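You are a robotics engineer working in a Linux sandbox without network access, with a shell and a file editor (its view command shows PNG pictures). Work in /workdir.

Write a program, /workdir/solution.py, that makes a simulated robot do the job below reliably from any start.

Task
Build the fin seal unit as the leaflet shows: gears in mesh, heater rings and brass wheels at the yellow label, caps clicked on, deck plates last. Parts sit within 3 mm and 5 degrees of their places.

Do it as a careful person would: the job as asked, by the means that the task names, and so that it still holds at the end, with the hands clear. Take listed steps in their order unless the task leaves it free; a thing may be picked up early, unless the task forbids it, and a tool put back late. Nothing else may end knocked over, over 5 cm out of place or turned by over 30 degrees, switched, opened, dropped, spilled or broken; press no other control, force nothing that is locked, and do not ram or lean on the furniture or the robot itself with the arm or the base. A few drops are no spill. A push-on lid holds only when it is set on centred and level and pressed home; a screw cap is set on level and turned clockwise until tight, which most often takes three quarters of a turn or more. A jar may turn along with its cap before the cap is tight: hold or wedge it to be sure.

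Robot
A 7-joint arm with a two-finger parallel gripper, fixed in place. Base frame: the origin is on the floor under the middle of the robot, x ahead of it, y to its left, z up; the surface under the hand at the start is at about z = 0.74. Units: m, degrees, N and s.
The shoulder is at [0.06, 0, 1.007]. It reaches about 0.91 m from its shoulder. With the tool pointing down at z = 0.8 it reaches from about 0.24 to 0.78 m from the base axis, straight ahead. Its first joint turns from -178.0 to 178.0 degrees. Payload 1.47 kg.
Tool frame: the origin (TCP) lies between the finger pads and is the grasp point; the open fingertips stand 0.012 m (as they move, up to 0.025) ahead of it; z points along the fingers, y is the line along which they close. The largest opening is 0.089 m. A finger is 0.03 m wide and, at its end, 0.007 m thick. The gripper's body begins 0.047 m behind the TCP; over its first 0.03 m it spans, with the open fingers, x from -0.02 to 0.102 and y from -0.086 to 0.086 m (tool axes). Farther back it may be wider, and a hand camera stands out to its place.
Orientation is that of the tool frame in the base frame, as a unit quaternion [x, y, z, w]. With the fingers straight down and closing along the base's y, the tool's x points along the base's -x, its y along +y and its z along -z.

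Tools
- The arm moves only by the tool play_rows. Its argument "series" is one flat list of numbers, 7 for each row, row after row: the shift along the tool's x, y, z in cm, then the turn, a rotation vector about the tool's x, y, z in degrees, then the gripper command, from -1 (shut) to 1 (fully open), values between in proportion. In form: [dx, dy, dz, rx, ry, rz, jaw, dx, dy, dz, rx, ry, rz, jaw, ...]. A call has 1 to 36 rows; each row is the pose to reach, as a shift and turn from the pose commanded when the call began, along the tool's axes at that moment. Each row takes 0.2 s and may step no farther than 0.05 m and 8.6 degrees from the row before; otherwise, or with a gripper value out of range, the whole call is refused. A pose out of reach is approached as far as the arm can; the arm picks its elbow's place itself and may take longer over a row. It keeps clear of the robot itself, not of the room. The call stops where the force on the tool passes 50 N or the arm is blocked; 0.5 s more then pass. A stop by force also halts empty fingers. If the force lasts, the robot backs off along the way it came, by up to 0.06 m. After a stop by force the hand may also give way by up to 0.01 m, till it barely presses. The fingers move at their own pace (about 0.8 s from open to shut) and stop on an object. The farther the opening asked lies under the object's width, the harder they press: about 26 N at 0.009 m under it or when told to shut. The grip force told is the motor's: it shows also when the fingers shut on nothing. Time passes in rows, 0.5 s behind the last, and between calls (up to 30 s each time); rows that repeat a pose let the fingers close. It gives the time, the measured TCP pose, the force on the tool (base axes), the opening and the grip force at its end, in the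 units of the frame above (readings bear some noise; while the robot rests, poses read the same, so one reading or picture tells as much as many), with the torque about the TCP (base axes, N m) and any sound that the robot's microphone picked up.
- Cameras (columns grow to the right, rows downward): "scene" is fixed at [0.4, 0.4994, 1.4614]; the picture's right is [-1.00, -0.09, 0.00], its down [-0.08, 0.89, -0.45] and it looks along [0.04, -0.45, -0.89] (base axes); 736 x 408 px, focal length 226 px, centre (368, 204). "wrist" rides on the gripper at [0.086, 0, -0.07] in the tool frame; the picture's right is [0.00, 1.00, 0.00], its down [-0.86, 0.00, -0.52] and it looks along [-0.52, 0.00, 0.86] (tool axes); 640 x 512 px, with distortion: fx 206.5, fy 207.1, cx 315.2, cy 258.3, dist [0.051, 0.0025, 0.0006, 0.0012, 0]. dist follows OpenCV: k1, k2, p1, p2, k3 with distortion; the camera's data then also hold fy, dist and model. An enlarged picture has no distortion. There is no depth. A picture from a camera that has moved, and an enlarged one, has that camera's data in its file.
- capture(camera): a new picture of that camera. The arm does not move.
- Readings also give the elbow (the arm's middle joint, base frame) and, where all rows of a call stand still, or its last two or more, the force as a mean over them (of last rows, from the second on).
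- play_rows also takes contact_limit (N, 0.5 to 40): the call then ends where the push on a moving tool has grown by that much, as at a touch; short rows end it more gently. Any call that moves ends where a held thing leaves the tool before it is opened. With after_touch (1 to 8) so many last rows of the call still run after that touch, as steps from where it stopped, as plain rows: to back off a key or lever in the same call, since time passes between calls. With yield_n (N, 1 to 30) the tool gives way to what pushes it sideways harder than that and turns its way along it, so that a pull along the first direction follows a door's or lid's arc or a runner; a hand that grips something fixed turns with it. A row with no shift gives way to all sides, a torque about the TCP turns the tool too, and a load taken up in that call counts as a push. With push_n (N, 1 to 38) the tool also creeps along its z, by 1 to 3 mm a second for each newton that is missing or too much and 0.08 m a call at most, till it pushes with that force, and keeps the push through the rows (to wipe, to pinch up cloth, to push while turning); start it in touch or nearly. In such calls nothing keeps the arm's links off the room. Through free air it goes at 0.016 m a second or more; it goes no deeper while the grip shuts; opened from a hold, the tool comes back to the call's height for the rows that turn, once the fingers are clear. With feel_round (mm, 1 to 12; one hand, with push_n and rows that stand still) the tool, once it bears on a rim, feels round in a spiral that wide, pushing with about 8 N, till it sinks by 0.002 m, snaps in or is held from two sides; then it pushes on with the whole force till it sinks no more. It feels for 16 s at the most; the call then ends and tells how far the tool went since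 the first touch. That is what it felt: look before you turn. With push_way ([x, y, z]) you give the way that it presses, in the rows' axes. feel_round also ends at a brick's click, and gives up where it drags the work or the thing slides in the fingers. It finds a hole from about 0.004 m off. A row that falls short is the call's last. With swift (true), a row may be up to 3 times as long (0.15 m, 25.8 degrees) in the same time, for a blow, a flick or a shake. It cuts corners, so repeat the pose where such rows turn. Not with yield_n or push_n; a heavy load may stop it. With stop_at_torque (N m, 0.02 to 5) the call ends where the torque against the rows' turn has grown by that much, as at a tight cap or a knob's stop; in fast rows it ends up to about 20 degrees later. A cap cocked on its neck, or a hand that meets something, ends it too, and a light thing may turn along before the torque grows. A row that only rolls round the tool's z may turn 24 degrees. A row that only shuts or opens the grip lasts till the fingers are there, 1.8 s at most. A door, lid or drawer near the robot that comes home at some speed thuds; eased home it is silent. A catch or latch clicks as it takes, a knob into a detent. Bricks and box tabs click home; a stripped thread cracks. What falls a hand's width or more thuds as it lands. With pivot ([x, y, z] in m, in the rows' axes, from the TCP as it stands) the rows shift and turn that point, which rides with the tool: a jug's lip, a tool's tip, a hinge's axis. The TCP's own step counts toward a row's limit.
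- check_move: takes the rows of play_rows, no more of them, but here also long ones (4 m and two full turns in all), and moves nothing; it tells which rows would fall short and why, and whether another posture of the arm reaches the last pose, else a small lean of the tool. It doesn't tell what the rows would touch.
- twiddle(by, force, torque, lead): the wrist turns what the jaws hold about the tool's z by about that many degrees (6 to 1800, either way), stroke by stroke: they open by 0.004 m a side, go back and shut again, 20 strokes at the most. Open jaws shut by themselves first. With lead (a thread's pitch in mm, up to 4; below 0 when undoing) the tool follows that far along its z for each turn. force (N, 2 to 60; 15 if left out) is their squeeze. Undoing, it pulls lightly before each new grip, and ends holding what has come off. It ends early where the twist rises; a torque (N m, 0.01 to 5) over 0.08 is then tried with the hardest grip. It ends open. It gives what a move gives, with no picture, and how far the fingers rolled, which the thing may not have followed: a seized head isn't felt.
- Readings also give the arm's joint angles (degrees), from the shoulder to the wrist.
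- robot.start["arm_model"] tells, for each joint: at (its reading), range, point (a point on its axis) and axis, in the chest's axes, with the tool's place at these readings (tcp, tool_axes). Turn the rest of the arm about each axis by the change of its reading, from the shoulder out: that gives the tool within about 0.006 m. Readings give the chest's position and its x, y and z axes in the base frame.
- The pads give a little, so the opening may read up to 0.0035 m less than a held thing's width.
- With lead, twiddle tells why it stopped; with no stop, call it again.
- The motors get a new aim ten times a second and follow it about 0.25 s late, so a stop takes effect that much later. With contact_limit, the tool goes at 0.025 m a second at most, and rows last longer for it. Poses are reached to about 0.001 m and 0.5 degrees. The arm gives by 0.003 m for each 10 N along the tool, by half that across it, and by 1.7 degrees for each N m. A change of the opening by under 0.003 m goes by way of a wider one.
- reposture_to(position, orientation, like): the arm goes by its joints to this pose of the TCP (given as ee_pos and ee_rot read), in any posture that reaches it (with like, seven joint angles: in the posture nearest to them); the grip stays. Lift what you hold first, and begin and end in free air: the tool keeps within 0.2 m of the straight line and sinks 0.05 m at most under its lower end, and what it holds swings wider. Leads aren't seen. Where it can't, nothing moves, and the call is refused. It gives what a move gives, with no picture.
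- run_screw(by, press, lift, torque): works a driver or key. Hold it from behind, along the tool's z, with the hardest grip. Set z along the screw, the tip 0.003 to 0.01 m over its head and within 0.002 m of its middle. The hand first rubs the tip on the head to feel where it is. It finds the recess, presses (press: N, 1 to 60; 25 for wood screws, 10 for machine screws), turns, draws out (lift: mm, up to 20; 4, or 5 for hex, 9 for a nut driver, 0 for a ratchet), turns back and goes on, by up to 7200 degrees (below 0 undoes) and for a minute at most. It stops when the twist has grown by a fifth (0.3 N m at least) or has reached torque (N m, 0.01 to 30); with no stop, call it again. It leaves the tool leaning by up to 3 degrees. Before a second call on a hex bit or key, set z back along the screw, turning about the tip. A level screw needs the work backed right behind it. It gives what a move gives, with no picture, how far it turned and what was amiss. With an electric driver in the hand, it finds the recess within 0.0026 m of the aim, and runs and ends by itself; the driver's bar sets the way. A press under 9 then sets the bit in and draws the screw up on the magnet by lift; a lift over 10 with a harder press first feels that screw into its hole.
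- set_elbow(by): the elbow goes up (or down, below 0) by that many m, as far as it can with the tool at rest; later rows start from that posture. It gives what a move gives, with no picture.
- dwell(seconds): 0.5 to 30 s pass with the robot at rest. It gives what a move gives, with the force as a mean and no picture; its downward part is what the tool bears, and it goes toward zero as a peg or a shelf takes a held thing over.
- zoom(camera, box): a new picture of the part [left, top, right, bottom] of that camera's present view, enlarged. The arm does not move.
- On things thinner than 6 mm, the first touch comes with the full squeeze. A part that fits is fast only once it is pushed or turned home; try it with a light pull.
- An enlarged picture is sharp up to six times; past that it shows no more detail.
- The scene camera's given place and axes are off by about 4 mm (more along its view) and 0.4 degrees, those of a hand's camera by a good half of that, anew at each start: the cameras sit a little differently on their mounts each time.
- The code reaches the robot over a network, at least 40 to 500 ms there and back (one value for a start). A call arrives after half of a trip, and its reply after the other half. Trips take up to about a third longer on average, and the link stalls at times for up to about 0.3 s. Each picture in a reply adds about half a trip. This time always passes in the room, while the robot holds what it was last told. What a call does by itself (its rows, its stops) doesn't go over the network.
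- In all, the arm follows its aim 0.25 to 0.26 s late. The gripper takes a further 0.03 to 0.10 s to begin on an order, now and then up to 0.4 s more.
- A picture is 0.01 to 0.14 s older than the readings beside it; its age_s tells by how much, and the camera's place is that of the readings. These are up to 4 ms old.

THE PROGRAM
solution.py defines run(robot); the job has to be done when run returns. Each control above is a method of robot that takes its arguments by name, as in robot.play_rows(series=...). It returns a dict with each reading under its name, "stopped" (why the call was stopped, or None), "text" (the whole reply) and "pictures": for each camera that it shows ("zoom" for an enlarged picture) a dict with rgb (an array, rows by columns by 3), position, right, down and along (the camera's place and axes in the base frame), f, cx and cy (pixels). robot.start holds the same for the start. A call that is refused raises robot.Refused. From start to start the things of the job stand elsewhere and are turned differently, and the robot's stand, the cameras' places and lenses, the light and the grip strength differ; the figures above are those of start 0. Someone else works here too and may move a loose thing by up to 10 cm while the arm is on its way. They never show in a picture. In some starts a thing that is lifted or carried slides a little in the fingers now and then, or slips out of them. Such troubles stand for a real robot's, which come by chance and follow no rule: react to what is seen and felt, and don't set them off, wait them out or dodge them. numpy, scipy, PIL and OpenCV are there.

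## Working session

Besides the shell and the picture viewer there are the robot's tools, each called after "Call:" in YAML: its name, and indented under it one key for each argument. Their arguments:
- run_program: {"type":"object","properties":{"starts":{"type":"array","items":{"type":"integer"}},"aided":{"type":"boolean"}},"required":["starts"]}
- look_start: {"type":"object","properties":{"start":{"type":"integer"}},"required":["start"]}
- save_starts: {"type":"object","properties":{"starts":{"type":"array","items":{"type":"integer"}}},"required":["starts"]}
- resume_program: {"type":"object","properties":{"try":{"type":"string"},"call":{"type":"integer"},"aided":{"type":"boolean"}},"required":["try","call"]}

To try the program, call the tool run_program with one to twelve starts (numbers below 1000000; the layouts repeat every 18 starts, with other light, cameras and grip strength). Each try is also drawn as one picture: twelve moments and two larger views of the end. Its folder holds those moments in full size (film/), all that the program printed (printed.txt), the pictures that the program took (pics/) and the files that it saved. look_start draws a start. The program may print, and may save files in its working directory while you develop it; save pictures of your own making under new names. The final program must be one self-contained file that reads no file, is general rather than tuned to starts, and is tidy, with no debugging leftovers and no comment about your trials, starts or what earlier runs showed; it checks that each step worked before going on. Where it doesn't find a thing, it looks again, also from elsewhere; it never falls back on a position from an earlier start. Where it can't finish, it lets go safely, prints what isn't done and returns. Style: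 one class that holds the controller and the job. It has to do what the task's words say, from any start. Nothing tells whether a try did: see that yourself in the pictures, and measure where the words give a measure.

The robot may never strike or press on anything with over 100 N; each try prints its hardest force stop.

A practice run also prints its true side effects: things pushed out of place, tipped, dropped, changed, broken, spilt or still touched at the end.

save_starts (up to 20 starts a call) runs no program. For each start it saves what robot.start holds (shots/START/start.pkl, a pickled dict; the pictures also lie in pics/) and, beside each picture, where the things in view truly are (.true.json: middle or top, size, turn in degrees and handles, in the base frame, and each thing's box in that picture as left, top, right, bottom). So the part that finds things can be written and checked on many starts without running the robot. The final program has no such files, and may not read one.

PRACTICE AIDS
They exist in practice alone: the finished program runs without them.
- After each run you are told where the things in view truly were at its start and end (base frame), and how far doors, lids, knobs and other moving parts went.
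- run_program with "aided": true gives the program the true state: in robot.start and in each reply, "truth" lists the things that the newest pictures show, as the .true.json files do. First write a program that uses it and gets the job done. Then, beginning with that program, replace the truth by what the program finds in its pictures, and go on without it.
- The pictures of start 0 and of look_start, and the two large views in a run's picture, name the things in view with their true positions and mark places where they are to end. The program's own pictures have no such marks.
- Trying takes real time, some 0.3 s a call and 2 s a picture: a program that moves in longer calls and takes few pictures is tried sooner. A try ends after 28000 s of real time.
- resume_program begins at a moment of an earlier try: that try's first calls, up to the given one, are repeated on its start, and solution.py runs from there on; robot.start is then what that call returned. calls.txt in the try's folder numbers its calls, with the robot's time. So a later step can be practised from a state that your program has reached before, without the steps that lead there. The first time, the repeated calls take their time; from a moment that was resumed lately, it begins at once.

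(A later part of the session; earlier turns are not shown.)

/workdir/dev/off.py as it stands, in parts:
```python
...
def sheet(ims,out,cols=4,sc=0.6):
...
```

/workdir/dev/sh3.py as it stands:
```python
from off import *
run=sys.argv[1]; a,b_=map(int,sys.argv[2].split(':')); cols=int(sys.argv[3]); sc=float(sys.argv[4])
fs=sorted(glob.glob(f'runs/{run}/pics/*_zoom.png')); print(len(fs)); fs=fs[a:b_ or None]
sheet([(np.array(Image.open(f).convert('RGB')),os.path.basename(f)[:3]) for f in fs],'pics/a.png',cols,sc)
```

View /workdir/pics/a.png

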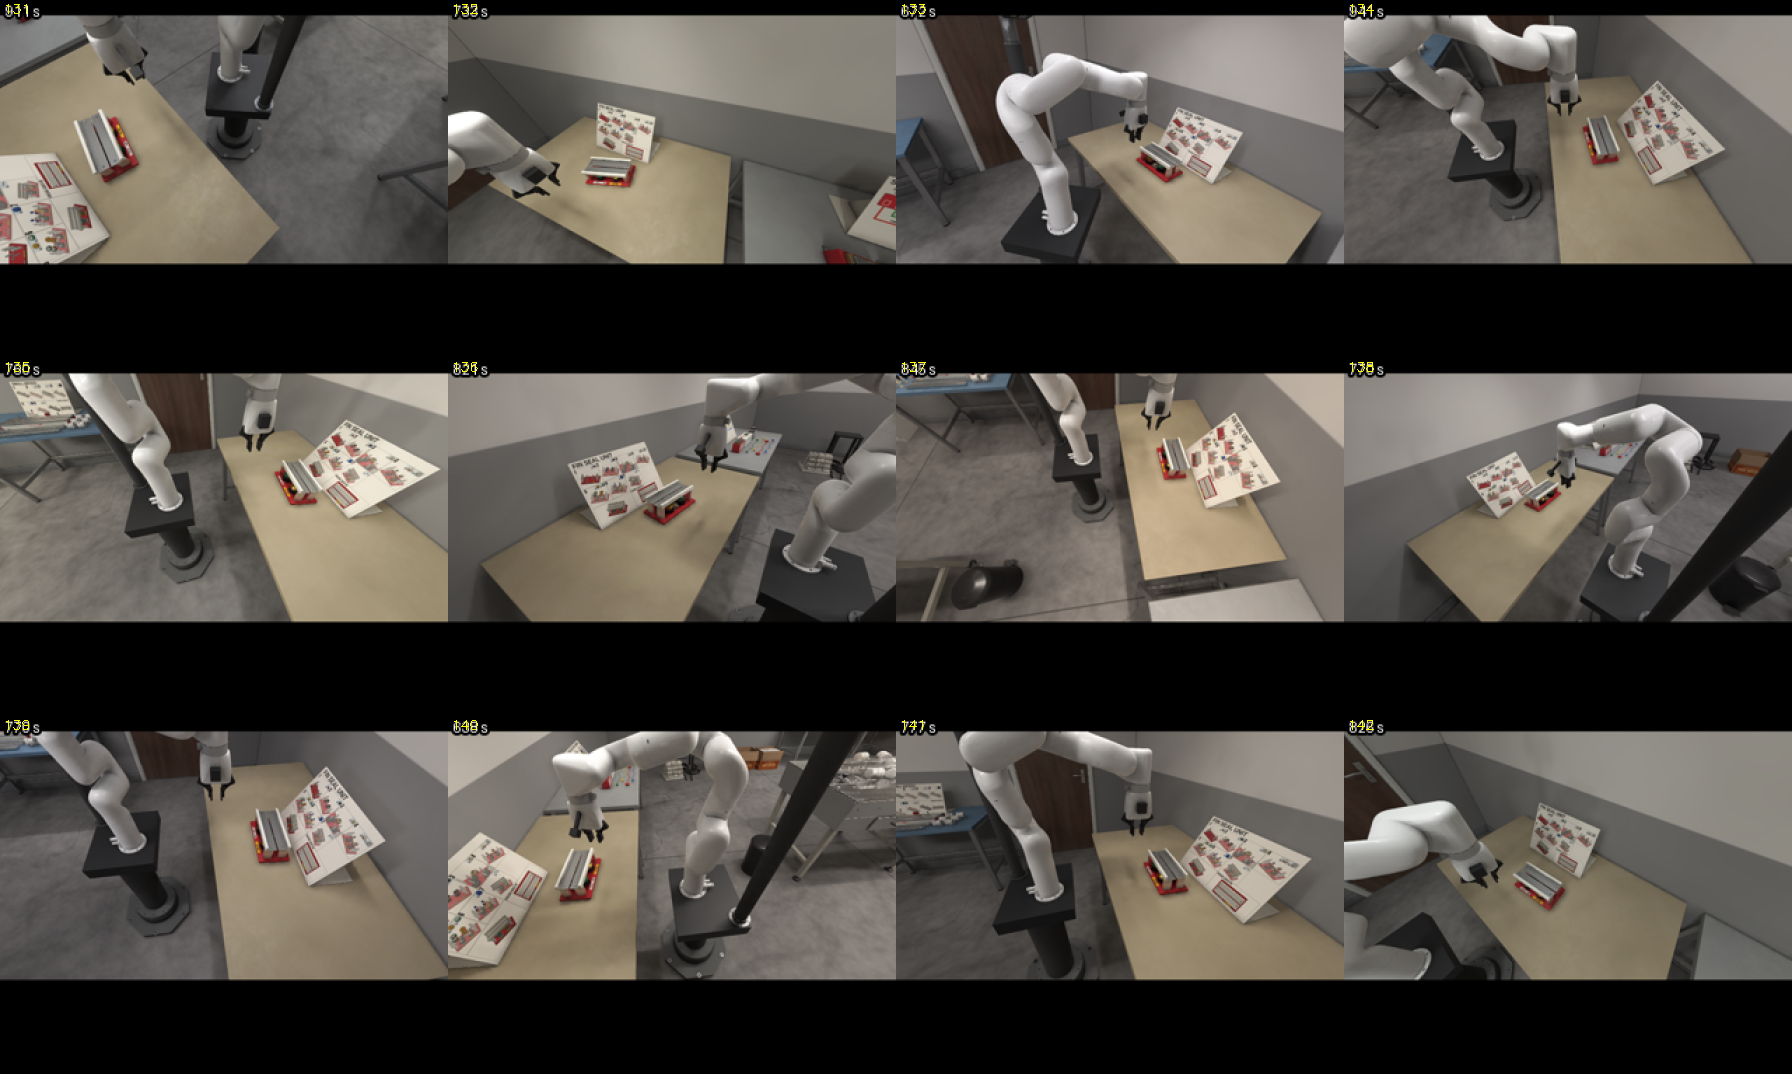

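```bash
cd /workdir && cat > dev/e37.py <<'EOF'
from off import *
ims=[]
for d in sorted(glob.glob(f'runs/{sys.argv[1]}_start*')):
    best=None
    for f in sorted(glob.glob(d+'/pics/*_zoom.png'))[-26:]:
        im=np.array(Image.open(f).convert('RGB')); a=im.astype(int)
        blue=np.uint8((a[...,2]>a[...,0]+35)&(a[...,2]>a[...,1]+15))
        n,_,st,_=cv2.connectedComponentsWithStats(blue); big=st[1:,4][st[1:,4]>30]
        key=(min(len(big),4),np.sort(big)[-4:].min() if len(big) else 0)
        if best is None or key>best[0]: best=(key,im,f)
    ims.append((best[1],d[-3:]+' '+os.path.basename(best[2])[:3]))
sheet(ims,'pics/a.png',4,0.7)
EOF
python3 dev/e37.py 042; sed -n '/def prepare/,/def silhouette/p' solution.py | head -330
```

```text
    def prepare(self, picture):
        u, _, vt = np.linalg.svd(np.array([picture["right"], picture["down"], picture["along"]], float))
        rgb = np.asarray(picture["rgb"], np.float32)
        log = cv2.GaussianBlur(np.log(rgb + 30), (0, 0), 0.9)
        gx, gy = (cv2.Sobel(log, cv2.CV_32F, dx, 1 - dx) / 8 for dx in (1, 0))
        plates = [self.seat(slot) for slot in self.done if slot.name == "deck plate"]
        if self.held and self.held.name == "deck plate":
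            plates.append(self.chain(self.measured(), self.held.frame))
        return {"rgb": cv2.GaussianBlur(rgb, (0, 0), 0.7), "axes": u @ vt, "f": picture["f"],
                "position": np.array(picture["position"], float),
                "centre": np.array([picture["cx"], picture["cy"]]) - 0.5,
                "slopes": np.dstack([(gx * gx).mean(2), (gx * gy).mean(2), (gy * gy).mean(2)]),
                "tool": self.measured(), "opening": self.state["width"], "held": self.held, "plates": plates}

    def camera(self, view, mount=None):
        """The view's 3 x 4 projection, with the camera's true seat on its mount."""
        mount = self.mount if mount is None else mount
        lens = np.array([[view["f"], 0, view["centre"][0]], [0, view["f"], view["centre"][1]], [0, 0, 1]])
        place = np.c_[view["axes"], -view["axes"] @ view["position"] - mount[3:]]
        return lens @ cv2.Rodrigues(mount[:3])[0] @ place

    def project(self, view, points, mount=None):
        matrix = self.camera(view, mount)
        seen = points @ matrix[:, :3].T + matrix[:, 3]
        return seen[..., :2] / np.maximum(seen[..., 2:], 1e-3)

    @staticmethod
    def sample(image, uv):
        flat = np.clip(uv, -99, 9999).astype(np.float32).reshape(-1, uv.shape[-2], 2)
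        return cv2.remap(image, flat, None, cv2.INTER_LINEAR).reshape(uv.shape[:-1] + image.shape[2:])

    def past_hand(self, view):
        """A mask of the picture that leaves out the fingers and what they hold."""
        shapes = [self.place(view["tool"], box) for box in self.hand_corners(view["opening"])[:5].reshape(-1, 8, 3)]
        if view["held"]:
            shapes.append(self.span(view["held"].name, self.chain(view["tool"], view["held"].frame), 3 * MM))
        mask = np.ones(view["rgb"].shape[:2], np.float32)
        for shape in shapes:
            cv2.fillConvexPoly(mask, cv2.convexHull(self.project(view, shape).astype(np.int32)), 0)
        return mask

    @staticmethod
    def plane(corner, step, z):
        """From a cell of a level map to its place in the room."""
        return np.array([[step, 0, corner[0]], [0, step, corner[1]], [0, 0, z], [0, 0, 1]])

    def top_view(self, view, corner, size, step, z):
        """The picture redrawn on the level plane at z, as maps of how much each cell looks like each thing."""
        matrix = self.camera(view) @ self.plane(corner, step, z)
        flags = cv2.INTER_LINEAR | cv2.WARP_INVERSE_MAP
        rgb = cv2.warpPerspective(view["rgb"], matrix, (size, size), flags=flags)
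        seen = cv2.warpPerspective(self.past_hand(view), matrix, (size, size), flags=flags)
        ahead = np.add.outer(matrix[2, 1] * np.arange(size), matrix[2, 0] * np.arange(size)) + matrix[2, 2]
        return self.colours(rgb, (seen > 0.99) & (ahead > 0), step)

    @staticmethod
    def hue(rgb):
        """How red and how yellow each pixel is, whatever its brightness."""
        return -np.diff(np.log(np.asarray(rgb, np.float32) + 8), axis=2)

    def colours(self, rgb, seen, step):
        """Sorts colours by how they differ from the table's, which takes out the light's cast."""
        hue, tone = self.hue(rgb), self.tone
        for spread in (0.09, 0.04):
            off = np.abs(hue - tone)
            plain = seen & (off[..., 0] < spread) & (off[..., 1] < spread) & (rgb[..., 1] > 35)
            if plain.sum() > 0.05 * seen.sum():
                tone = np.median(hue[plain][::7], axis=0)
        red, yellow = hue[..., 0] - tone[0], hue[..., 1] - tone[1]
        usual = np.median(rgb[..., 1][plain][::7]) if plain.any() else 120.0
        plain, window = plain.astype(np.float32), (int(0.07 / step) | 1,) * 2
        light = (rgb[..., 1] * (cv2.blur(plain, window) + 0.02)
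                 / (cv2.blur(plain * rgb[..., 1], window) + 0.02 * usual))
        ramp = self.ramp
        dull = ramp(abs(red + 0.04), 0.2, 0.14) * ramp(yellow, -0.45, -0.35) * ramp(yellow, 0.2, 0.1)
        glare, black = ramp(light, 1.3, 1.5), ramp(rgb.max(2) / usual, 0.3, 0.22)
        grey = np.maximum(ramp(yellow, -0.04, -0.09), glare) * dull
        tan = ramp(abs(red), 0.08, 0.05) * ramp(abs(yellow), 0.09, 0.055)
        gold = ramp(yellow, 0.25, 0.5) * ramp(red, -0.25, -0.15)
        maps = {"seen": 1.0, "light": np.log(light + 0.05), "table": tan * (1 - glare),
                "base": ramp(red, 0.1, 0.25) * (1 - gold) * (1 - black), "label": gold,
                "steel gear": np.maximum(grey * ramp(light, 1.0, 0.8), black),
                "idler": tan * ramp(light, 0.95, 1.15),
                "heater ring": grey * ramp(light, 0.8, 1.1),
                "spacer": grey,
                "brass wheel": np.maximum(gold, 0.9 * glare),
                "green wheel": ramp(red, -0.12, -0.3) * ramp(yellow, -0.25, -0.1),
                "cap": ramp(yellow, -0.4, -0.6),
                "deck plate": grey * ramp(light, 0.55, 0.8)}
        return {name: (m * seen).astype(np.float32) for name, m in maps.items()}

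    # ---------------------------------------------------------------- finding things

    def round_parts(self, view, centre, half):
        """The round parts that lie on the table within half of the centre."""
        step, corner = 1.25 * MM, np.asarray(centre[:2]) - half
        maps = self.top_view(view, corner, int(2 * half / step), step, self.table + 0.012)
        foot, above = view["position"][:2], view["position"][2] - self.table
        reach = np.hypot(*np.mgrid[-28:29, -28:29]) * step
        found = []
        for name, kind in KINDS.items():
            if not kind.band:
                continue
            face = (reach >= kind.band[0]) & (reach <= kind.band[1])
            rim = (reach >= kind.radius + MM) & (reach <= kind.radius + 6 * MM)
            match = cv2.filter2D(maps[name], -1, (face / face.sum() - rim / rim.sum()).astype(np.float32))
            peaks = (match == cv2.dilate(match, np.ones((9, 9), np.uint8))) & (match > 0.25)
            for cell in np.argwhere(peaks)[:, ::-1]:
                xy = corner + cell * step
                wall = (foot - xy) * (kind.floor or kind.height) / above
                score = self.likeness(maps, name, cell, step, wall)
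                on_post = self.covers("base", self.base, xy + (foot - xy) * (POST_TOP - 0.012) / above)
                if score > (0.7 if on_post else 0.4):
                    xy = xy - (foot - xy) * (0.012 - 0.8 * (kind.floor or kind.height)) / above
                    found.append({"name": name, "frame": self.flat(xy), "score": score})
        return found

    def likeness(self, maps, name, cell, step, wall):
        """How much the spot looks like that part, standing free; wall is where its side shows."""
        kind = KINDS[name]
        angles = np.arange(96) * 2 * np.pi / 96
        spokes = np.c_[np.cos(angles), np.sin(angles)]

        def ring(layer, inner, outer, shift=0.0):
            radii = np.linspace(inner, outer, 4)[:, None, None]
            return self.sample(maps[layer], cell + (radii * spokes + shift) / step).mean(0)

        beyond = kind.radius + 3.5 * MM, kind.radius + 7 * MM, np.outer(spokes @ wall > 0, wall)
        free = (ring("seen", *beyond) - ring("deck plate" if name == "idler" else name, *beyond)).mean()
        shape = 0.0 if name == "idler" else free ** 3
        if kind.teeth:
            wave = np.exp(1j * kind.teeth * angles)
            teeth = max(abs((ring(layer, kind.root + MM, kind.radius - MM, np.array(shift)) * wave).mean())
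                        for shift in itertools.product((-1.5 * MM, 0, 1.5 * MM), repeat=2)
                        for layer in (name, "light"))
            shape = max(shape, free * self.ramp(teeth, 0.04, 0.1))
        score = float(shape * ring(name, *kind.band).mean() * self.ramp(ring("table", *beyond).mean(), 0.15, 0.6))
        return max(score, 0) ** 0.5 if name == "idler" else score

    def oblongs(self, layer, corner, half_size):
        """The places where a map shows a filled rectangle of that size, best first."""
        x, y = np.meshgrid(*[np.arange(-40, 41) * MAP_STEP] * 2)
        best, turns = np.zeros_like(layer), np.zeros_like(layer)
        for turn in np.arange(0, 180, 2.5):
            c, s = np.cos(np.radians(turn)), np.sin(np.radians(turn))
            out = np.maximum(abs(c * x + s * y) - half_size[0], abs(c * y - s * x) - half_size[1])
            inside = self.ramp(out, MAP_STEP / 2, -MAP_STEP / 2)
            rim = self.ramp(out, 3.5 * MAP_STEP, 2.5 * MAP_STEP) - inside
            match = cv2.filter2D(layer, -1, inside / inside.sum() - rim / rim.sum())
            turns[match > best] = turn
            best = np.maximum(best, match)
        peaks = (best == cv2.dilate(best, np.ones((15, 15), np.uint8))) & (best > 0.4)
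        return sorted(({"frame": self.flat(corner + MAP_STEP * np.array([col, row]), turns[row, col]),
                        "score": float(best[row, col])} for row, col in np.argwhere(peaks)),
                      key=lambda thing: -thing["score"])

    def plates(self, views, metal, corner):
        """The deck plates that lie on the table, each measured in the picture that shows it best."""
        name, found = "deck plate", []
        for thing in self.oblongs(metal, corner, PLATE_HALF):
            outline = self.place(thing["frame"], self.rectangle(*[(-h, h) for h in PLATE_HALF], 0, 0.03)[:, :3])
            fits = [self.measure(view, name, thing["frame"]) for view in views if thing["score"] > 0.55
                    and self.sample(self.past_hand(view), self.project(view, outline)).mean() > 0.85]
            frame, share = max(fits, key=lambda fit: fit[1], default=(None, 0))
            if share > 0.6:
                found.append({"name": name, "frame": frame, "score": thing["score"]})
        return found

    def find_base(self, red, gold):
        """The red plate, turned so that the yellow label lies where it should."""
        for thing in self.oblongs(red, self.map_corner, BASE_HALF):
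            spots = np.array([[x, y, 0] for x in np.linspace(*LABELS[1], 8) for y in np.linspace(-0.07, -0.05, 5)])
            frames = [Frame(thing["frame"].pos, self.spin(turn) * thing["frame"].rot) for turn in (0, 180)]
            label = [self.on_map(gold, self.place(frame, spots)).mean() for frame in frames]
            if max(label) > 0.05 + 2 * min(label):
                return frames[int(np.argmax(label))]
        return None

    def find_leaflet(self, paper):
        """Points on the leaflet's face, which leans back from the edge that it stands on."""
        for operation in (cv2.MORPH_CLOSE, cv2.MORPH_OPEN):
            paper = cv2.morphologyEx(paper.astype(np.uint8), operation, np.ones((5, 5), np.uint8))
        sides = []
        for contour in cv2.findContours(paper, cv2.RETR_EXTERNAL, cv2.CHAIN_APPROX_NONE)[0]:
            if cv2.contourArea(contour) * MAP_STEP ** 2 > 0.015:
                hull = self.map_corner + MAP_STEP * cv2.approxPolyDP(cv2.convexHull(contour), 3, True)[:, 0]
                sides += [(a, b) for a, b in zip(hull, np.roll(hull, -1, 0)) if self.polar((a + b) / 2)[0] > 0.5]
        if sides:
            a, b = max(sides, key=lambda side: self.wrap(self.polar(side[0])[1] - self.polar(side[1])[1]))
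            back = self.spin(90).apply(np.r_[b - a, 0]) / np.linalg.norm(b - a)
            self.leaflet = np.array([np.r_[a + s * (b - a), self.table] + h * (UP + 0.55 * back)
                                     for s in np.linspace(0, 1, 30) for h in np.linspace(0, 0.27, 19)])

    def covers(self, name, frame, xy):
        """Whether the point lies on the base or the part."""
        x, y, _ = np.abs(self.spin(-self.yaw(frame.rot)).apply(np.r_[xy[:2] - frame.pos[:2], 0]))
        half = {"base": BASE_HALF, "deck plate": PLATE_HALF}.get(name)
        if half:
            return x < half[0] + 5 * MM and y < half[1] + 5 * MM
        return np.hypot(x, y) < KINDS[name].radius + 7 * MM

    def remember(self, found):
        """Adds sightings to the list of loose parts; of two at one place, the larger and clearer stays."""
        kept = []
        for part in sorted(found + self.loose,
                           key=lambda p: (not p.get("stray"), -p["score"] - 10 * KINDS[p["name"]].radius)):
            xy = part["frame"].pos
            on_table = self.polar(xy)[0] < 0.95 and self.on_map(self.tabletop, xy[None])[0] > 0.5
            taken = [("base", self.base)] + [(p["name"], p["frame"]) for p in kept if not p.get("stray")]
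            if part.get("stray") or on_table and not (any(self.covers(*thing, xy) for thing in taken)
                                                      or self.coincides(part, kept, 0.01)):
                kept.append(part)
        self.loose = kept

    def coincides(self, part, others, within):
        """Whether one of the others may be the same thing: it lies that near, and both are round or both plates."""
        return any(np.linalg.norm(self.middle(part) - self.middle(other)) < within
                   and (part["name"] == "deck plate") == (other["name"] == "deck plate") for other in others)

    def forget(self, part):
        self.loose = [other for other in self.loose if other is not part]

    def on_map(self, layer, points):
        return self.sample(layer, (points[..., :2] - self.map_corner) / MAP_STEP)

    def survey(self, with_base=False):
        """Sweeps the hand's camera over the table, each time along another way, and maps it."""
        views, (side, radius) = [], next(self.sweeps)

        def view_at(bearing):
            goal = Frame(self.around(radius, bearing, self.table + 0.34), self.downward(bearing + 90 * side))
            if not self.posture(goal):
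                return False
            corners = [self.place(goal, [x, y, 0.34]) for x in (-0.3, 0.26) for y in (-0.45, 0.45)]
            views.append(self.look(np.array(corners), 230 if self.held else 285))
            beyond = [self.around(r, bearing + way * a, 0) for r in np.arange(0.35, 0.88, 0.03) for a in (8, 12, 16)]
            return self.on_map(self.table_maps(views[-1])["table"], np.array(beyond)).mean() > 0.12

        self.rise_clear()
        first = self.polar(self.aim.pos)[1]
        if self.aim.pos[2] < self.table + 0.2:
            self.travel(Frame(self.around(radius, first, self.table + 0.3), self.downward(first + 90 * side)))
        for way, bearing in ((1, first), (-1, first - 22)):
            while view_at(bearing) and abs(bearing) < 135:
                bearing += 22 * way
        if len(views) < 2:
            self.mend_posture()
            raise RuntimeError("the sweep was cut short")
        self.digest(views, with_base)
        return views

    def table_maps(self, view):
        return self.top_view(view, self.map_corner, MAP_SIZE, MAP_STEP, self.table + 0.008)

    def map_cells(self, z):
        return np.dstack([*np.meshgrid(*[np.arange(MAP_SIZE)] * 2), np.ones((MAP_SIZE, MAP_SIZE))]) @ self.plane(
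            self.map_corner, MAP_STEP, z)[:3].T

    def digest(self, views, with_base=False):
        """Joins the views of a sweep into one map and finds the things on it."""
        cells, maps = self.map_cells(self.table)[..., :2], [self.table_maps(view) for view in views]
        nearest = np.argmin([np.linalg.norm(cells - view["position"][:2], axis=2) + 9 * (1 - layers["seen"])
                             for view, layers in zip(views, maps)], axis=0)
        ever = {name: np.max([layers[name] for layers in maps], axis=0) for name in maps[0]}
        bare = (np.choose(nearest, [layers["table"] for layers in maps]) > 0.5).astype(np.uint8)
        wide = cv2.findNonZero(cv2.morphologyEx(bare, cv2.MORPH_OPEN, np.ones((9, 9), np.uint8)))
        if wide is None:
            raise RuntimeError("the table is not in view")
        self.bare, self.tabletop = bare, cv2.fillConvexPoly(0 * self.tabletop, cv2.convexHull(wide), 1)
        if with_base:
            red = np.maximum(ever["base"], ever["label"]) * (1 - ever["table"])
            self.base = self.find_base(red, ever["label"]) or self.base
        if self.base is None:
            return
        plates = self.plates(views, np.choose(nearest, [layers["deck plate"] for layers in maps]), self.map_corner)
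        paper = (ever["heater ring"] + ever["base"] > 0.5) & (ever["table"] < 0.5)
        for frame, half in [(self.base, BASE_HALF)] + [(plate["frame"], PLATE_HALF) for plate in plates]:
            inside = np.abs(self.local(frame, np.c_[cells.reshape(-1, 2), np.zeros(MAP_SIZE ** 2)])[:, :2])
            paper &= (inside > np.add(half, 0.012)).any(1).reshape(paper.shape)
        if not len(self.leaflet):
            self.find_leaflet(paper)
        self.remember(plates + [part for view in views for part in self.round_parts(view, view["position"], 0.42)])

    # ---------------------------------------------------------------- measuring by edges

    def edges(self, name, eye):
        """The edges of a thing that a camera at eye (in the thing's frame) can see."""
        if name == "base":
            edges = [self.rectangle((-0.12484, 0.12484), (-0.06773, 0.06773), 0.0151, 8 * MM)]
            edges += [self.rectangle(xs, LABEL_Y, 0.0178, 5 * MM) for xs in LABELS]
            for sx, sy in itertools.product((-1, 1), repeat=2):
                edges += [self.rectangle(np.multiply(sx, POST_X), np.multiply(sy, POST_Y), POST_TOP, 3 * MM),
                          self.circle(sx * HOT[1][0], sy * HOT[1][1], SHAFT_TOP, 4.06 * MM, 12)]
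            return np.vstack(edges)
        kind = KINDS[name]
        if name == "deck plate":
            length = (-PLATE_HALF[0], PLATE_HALF[0])
            sheet = self.rectangle(length, (-PLATE_HALF[1], 0.0123), kind.floor, 3 * MM)
            return np.vstack([sheet[sheet[:, 1] < 0.012], self.rectangle(length, RAIL_Y, kind.height, 3 * MM)]
                             + [self.circle(x, HOLE_Y, kind.floor, HOLE_RADIUS) for x in (-PIN[0], PIN[0])])
        edges = [self.circle(0, 0, kind.height, r, int(24 + 2000 * r)) for r in kind.rims]
        if kind.teeth:
            edges.append(self.teeth_edges(kind, eye))
        else:
            foot = self.circle(0, 0, 0.5 * MM, kind.radius, int(24 + 1000 * kind.radius))
            edges.append(foot[np.einsum("ij,ij->i", foot[:, :2], eye[:2] - foot[:, :2]) > 0.02 * kind.radius])
        return np.vstack(edges)

    def teeth_edges(self, kind, eye):
        """The upper and lower edges of a gear's teeth, where they stand against the background."""
        depths, widths = np.array([4.1, 2.1, 0.8, 0]) * MM, np.array([1.55, 1.5, 1.0, 0.6]) * MM
        tooth = [[kind.radius - d, side * w, 0, side, -slope, 0]
                 for d, w, slope in zip(depths, widths, (0, 0.2, 0.45)) for side in (-1, 1)]
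        tooth = np.array(tooth + [[kind.radius, 0, 0, 0, -1, 0]], float)
        gap = self.spin(180 / kind.teeth)
        tooth = np.vstack([tooth, np.r_[gap.apply([kind.root, 0, 0]), gap.apply([0, -1, 0])]])
        ring = np.vstack([np.hstack([turn.apply(tooth[:, :3]), turn.apply(tooth[:, 3:])])
                          for turn in (self.spin(360 * i / kind.teeth) for i in range(kind.teeth))])
        edges = np.vstack([ring, ring + [0, 0, kind.floor, 0, 0, 0]])
        outside = edges[:, :3] + 0.3 * MM * np.cross(UP, edges[:, 3:])
        heights = np.r_[np.linspace(0, kind.floor, 8), np.linspace(kind.floor, kind.height, 5)][:, None, None]
        rays = outside + (eye - outside) * (heights - outside[:, 2:]) / (eye[2] - outside[:, 2:])
        radius = np.hypot(rays[..., 0], rays[..., 1])
        aside = radius * np.abs(self.wrap(np.arctan2(rays[..., 1], rays[..., 0]), 2 * np.pi / kind.teeth))
        solid = (radius < kind.root) | (aside < np.interp(radius, kind.radius - depths, widths, right=-1))
        solid[8:] = radius[8:] < kind.grip / 2
        return edges[~solid.any(0)]

    def visible(self, view, name, frame):
        """The edges of a thing that lie in the picture and are not behind the fingers."""
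```

View /workdir/pics/a.png

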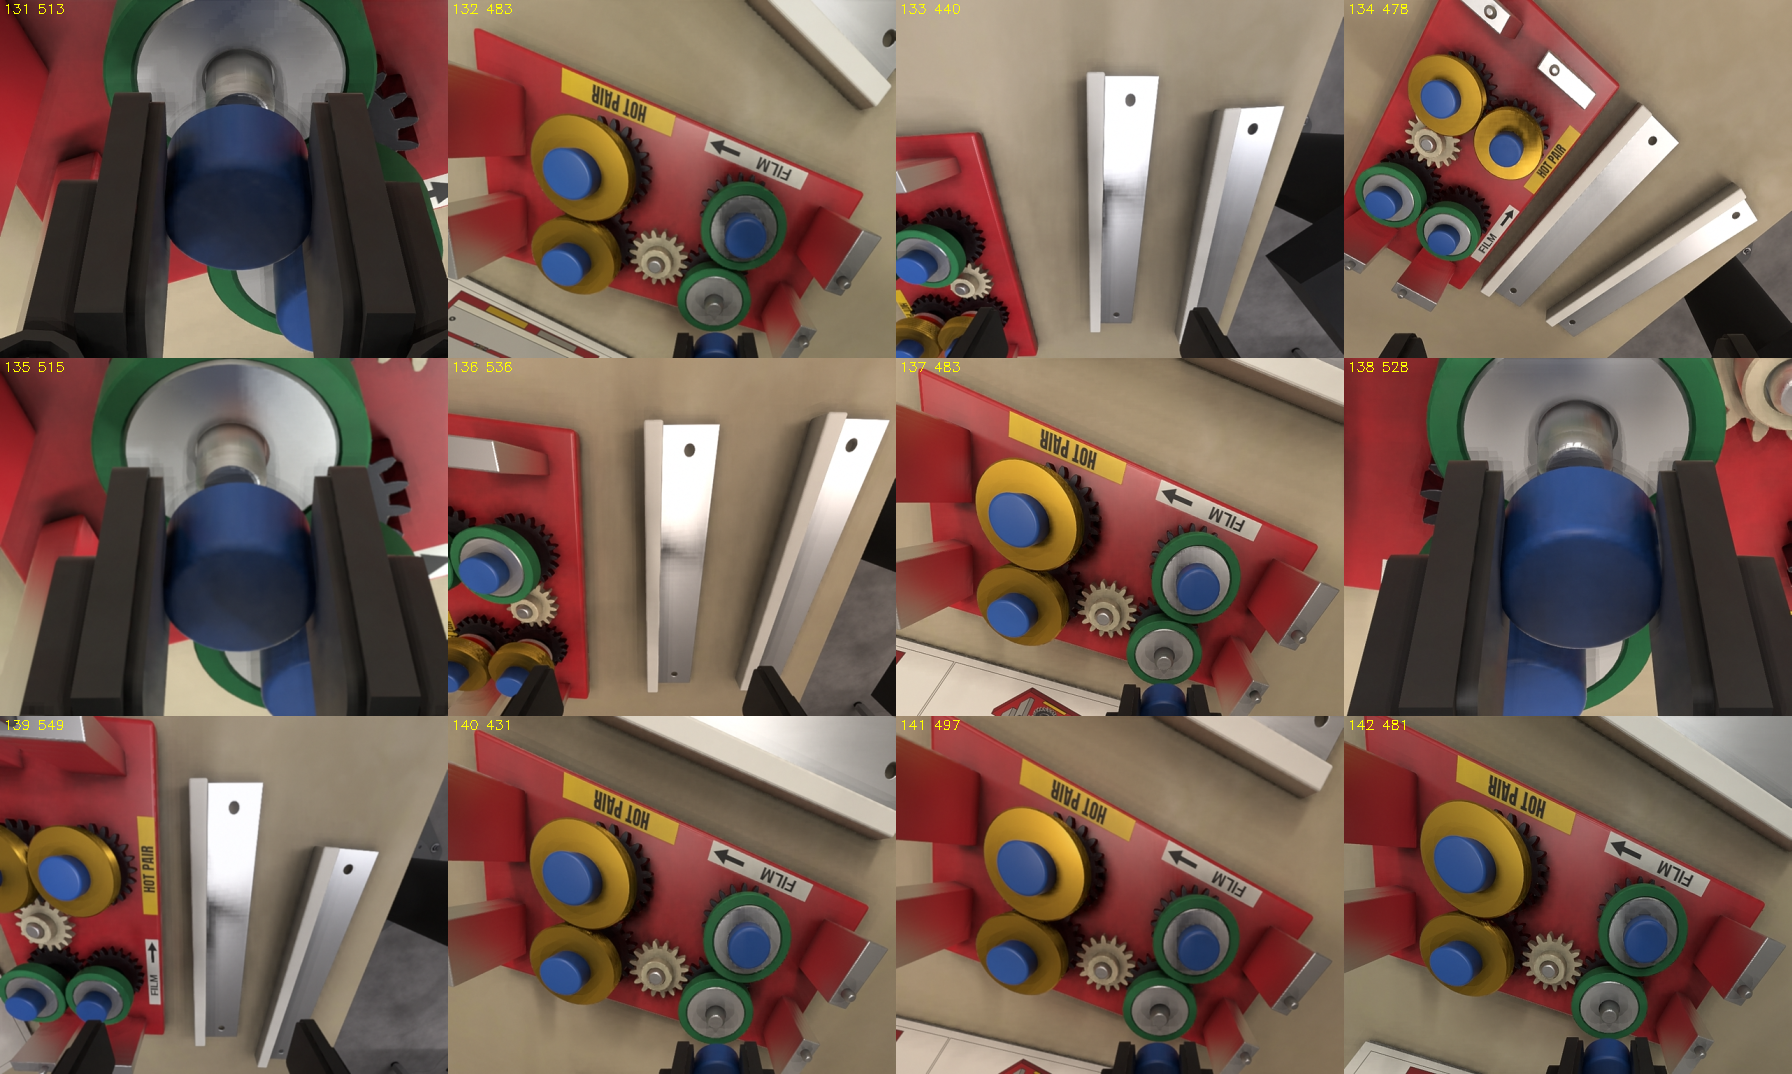

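```bash
cd /workdir && cat > dev/e38.py <<'EOF'
from off import *
ims=[]
for d in sorted(glob.glob(f'runs/{sys.argv[1]}_start*')):
    fs=sorted(glob.glob(d+'/pics/*_zoom.png'))[-60:]; rows=[]
    for f in fs:
        im=np.array(Image.open(f).convert('RGB')); a=im.astype(int)
        blue=cv2.morphologyEx(np.uint8((a[...,2]>a[...,0]+22)&(a[...,2]>a[...,1]+10)),cv2.MORPH_OPEN,np.ones((5,5)))
        n,_,st,_=cv2.connectedComponentsWithStats(blue); rows.append((blue.mean(),(st[1:,4]>60).sum(),im,f))
    last=max(i for i,r in enumerate(rows) if r[0]>0.06)
    for r in sorted(rows[last+1:],key=lambda r:(-r[1],-r[0]))[:2]: ims.append((r[2],d[-3:]+' '+os.path.basename(r[3])[:3]))
sheet(ims,'pics/b.png',6,0.5)
EOF
python3 dev/e38.py 042; python3 dev/sh3.py 042_start142 -24:0 6 0.5; grep -c . runs/042_start142/calls.txt
```

```text
132
551
```

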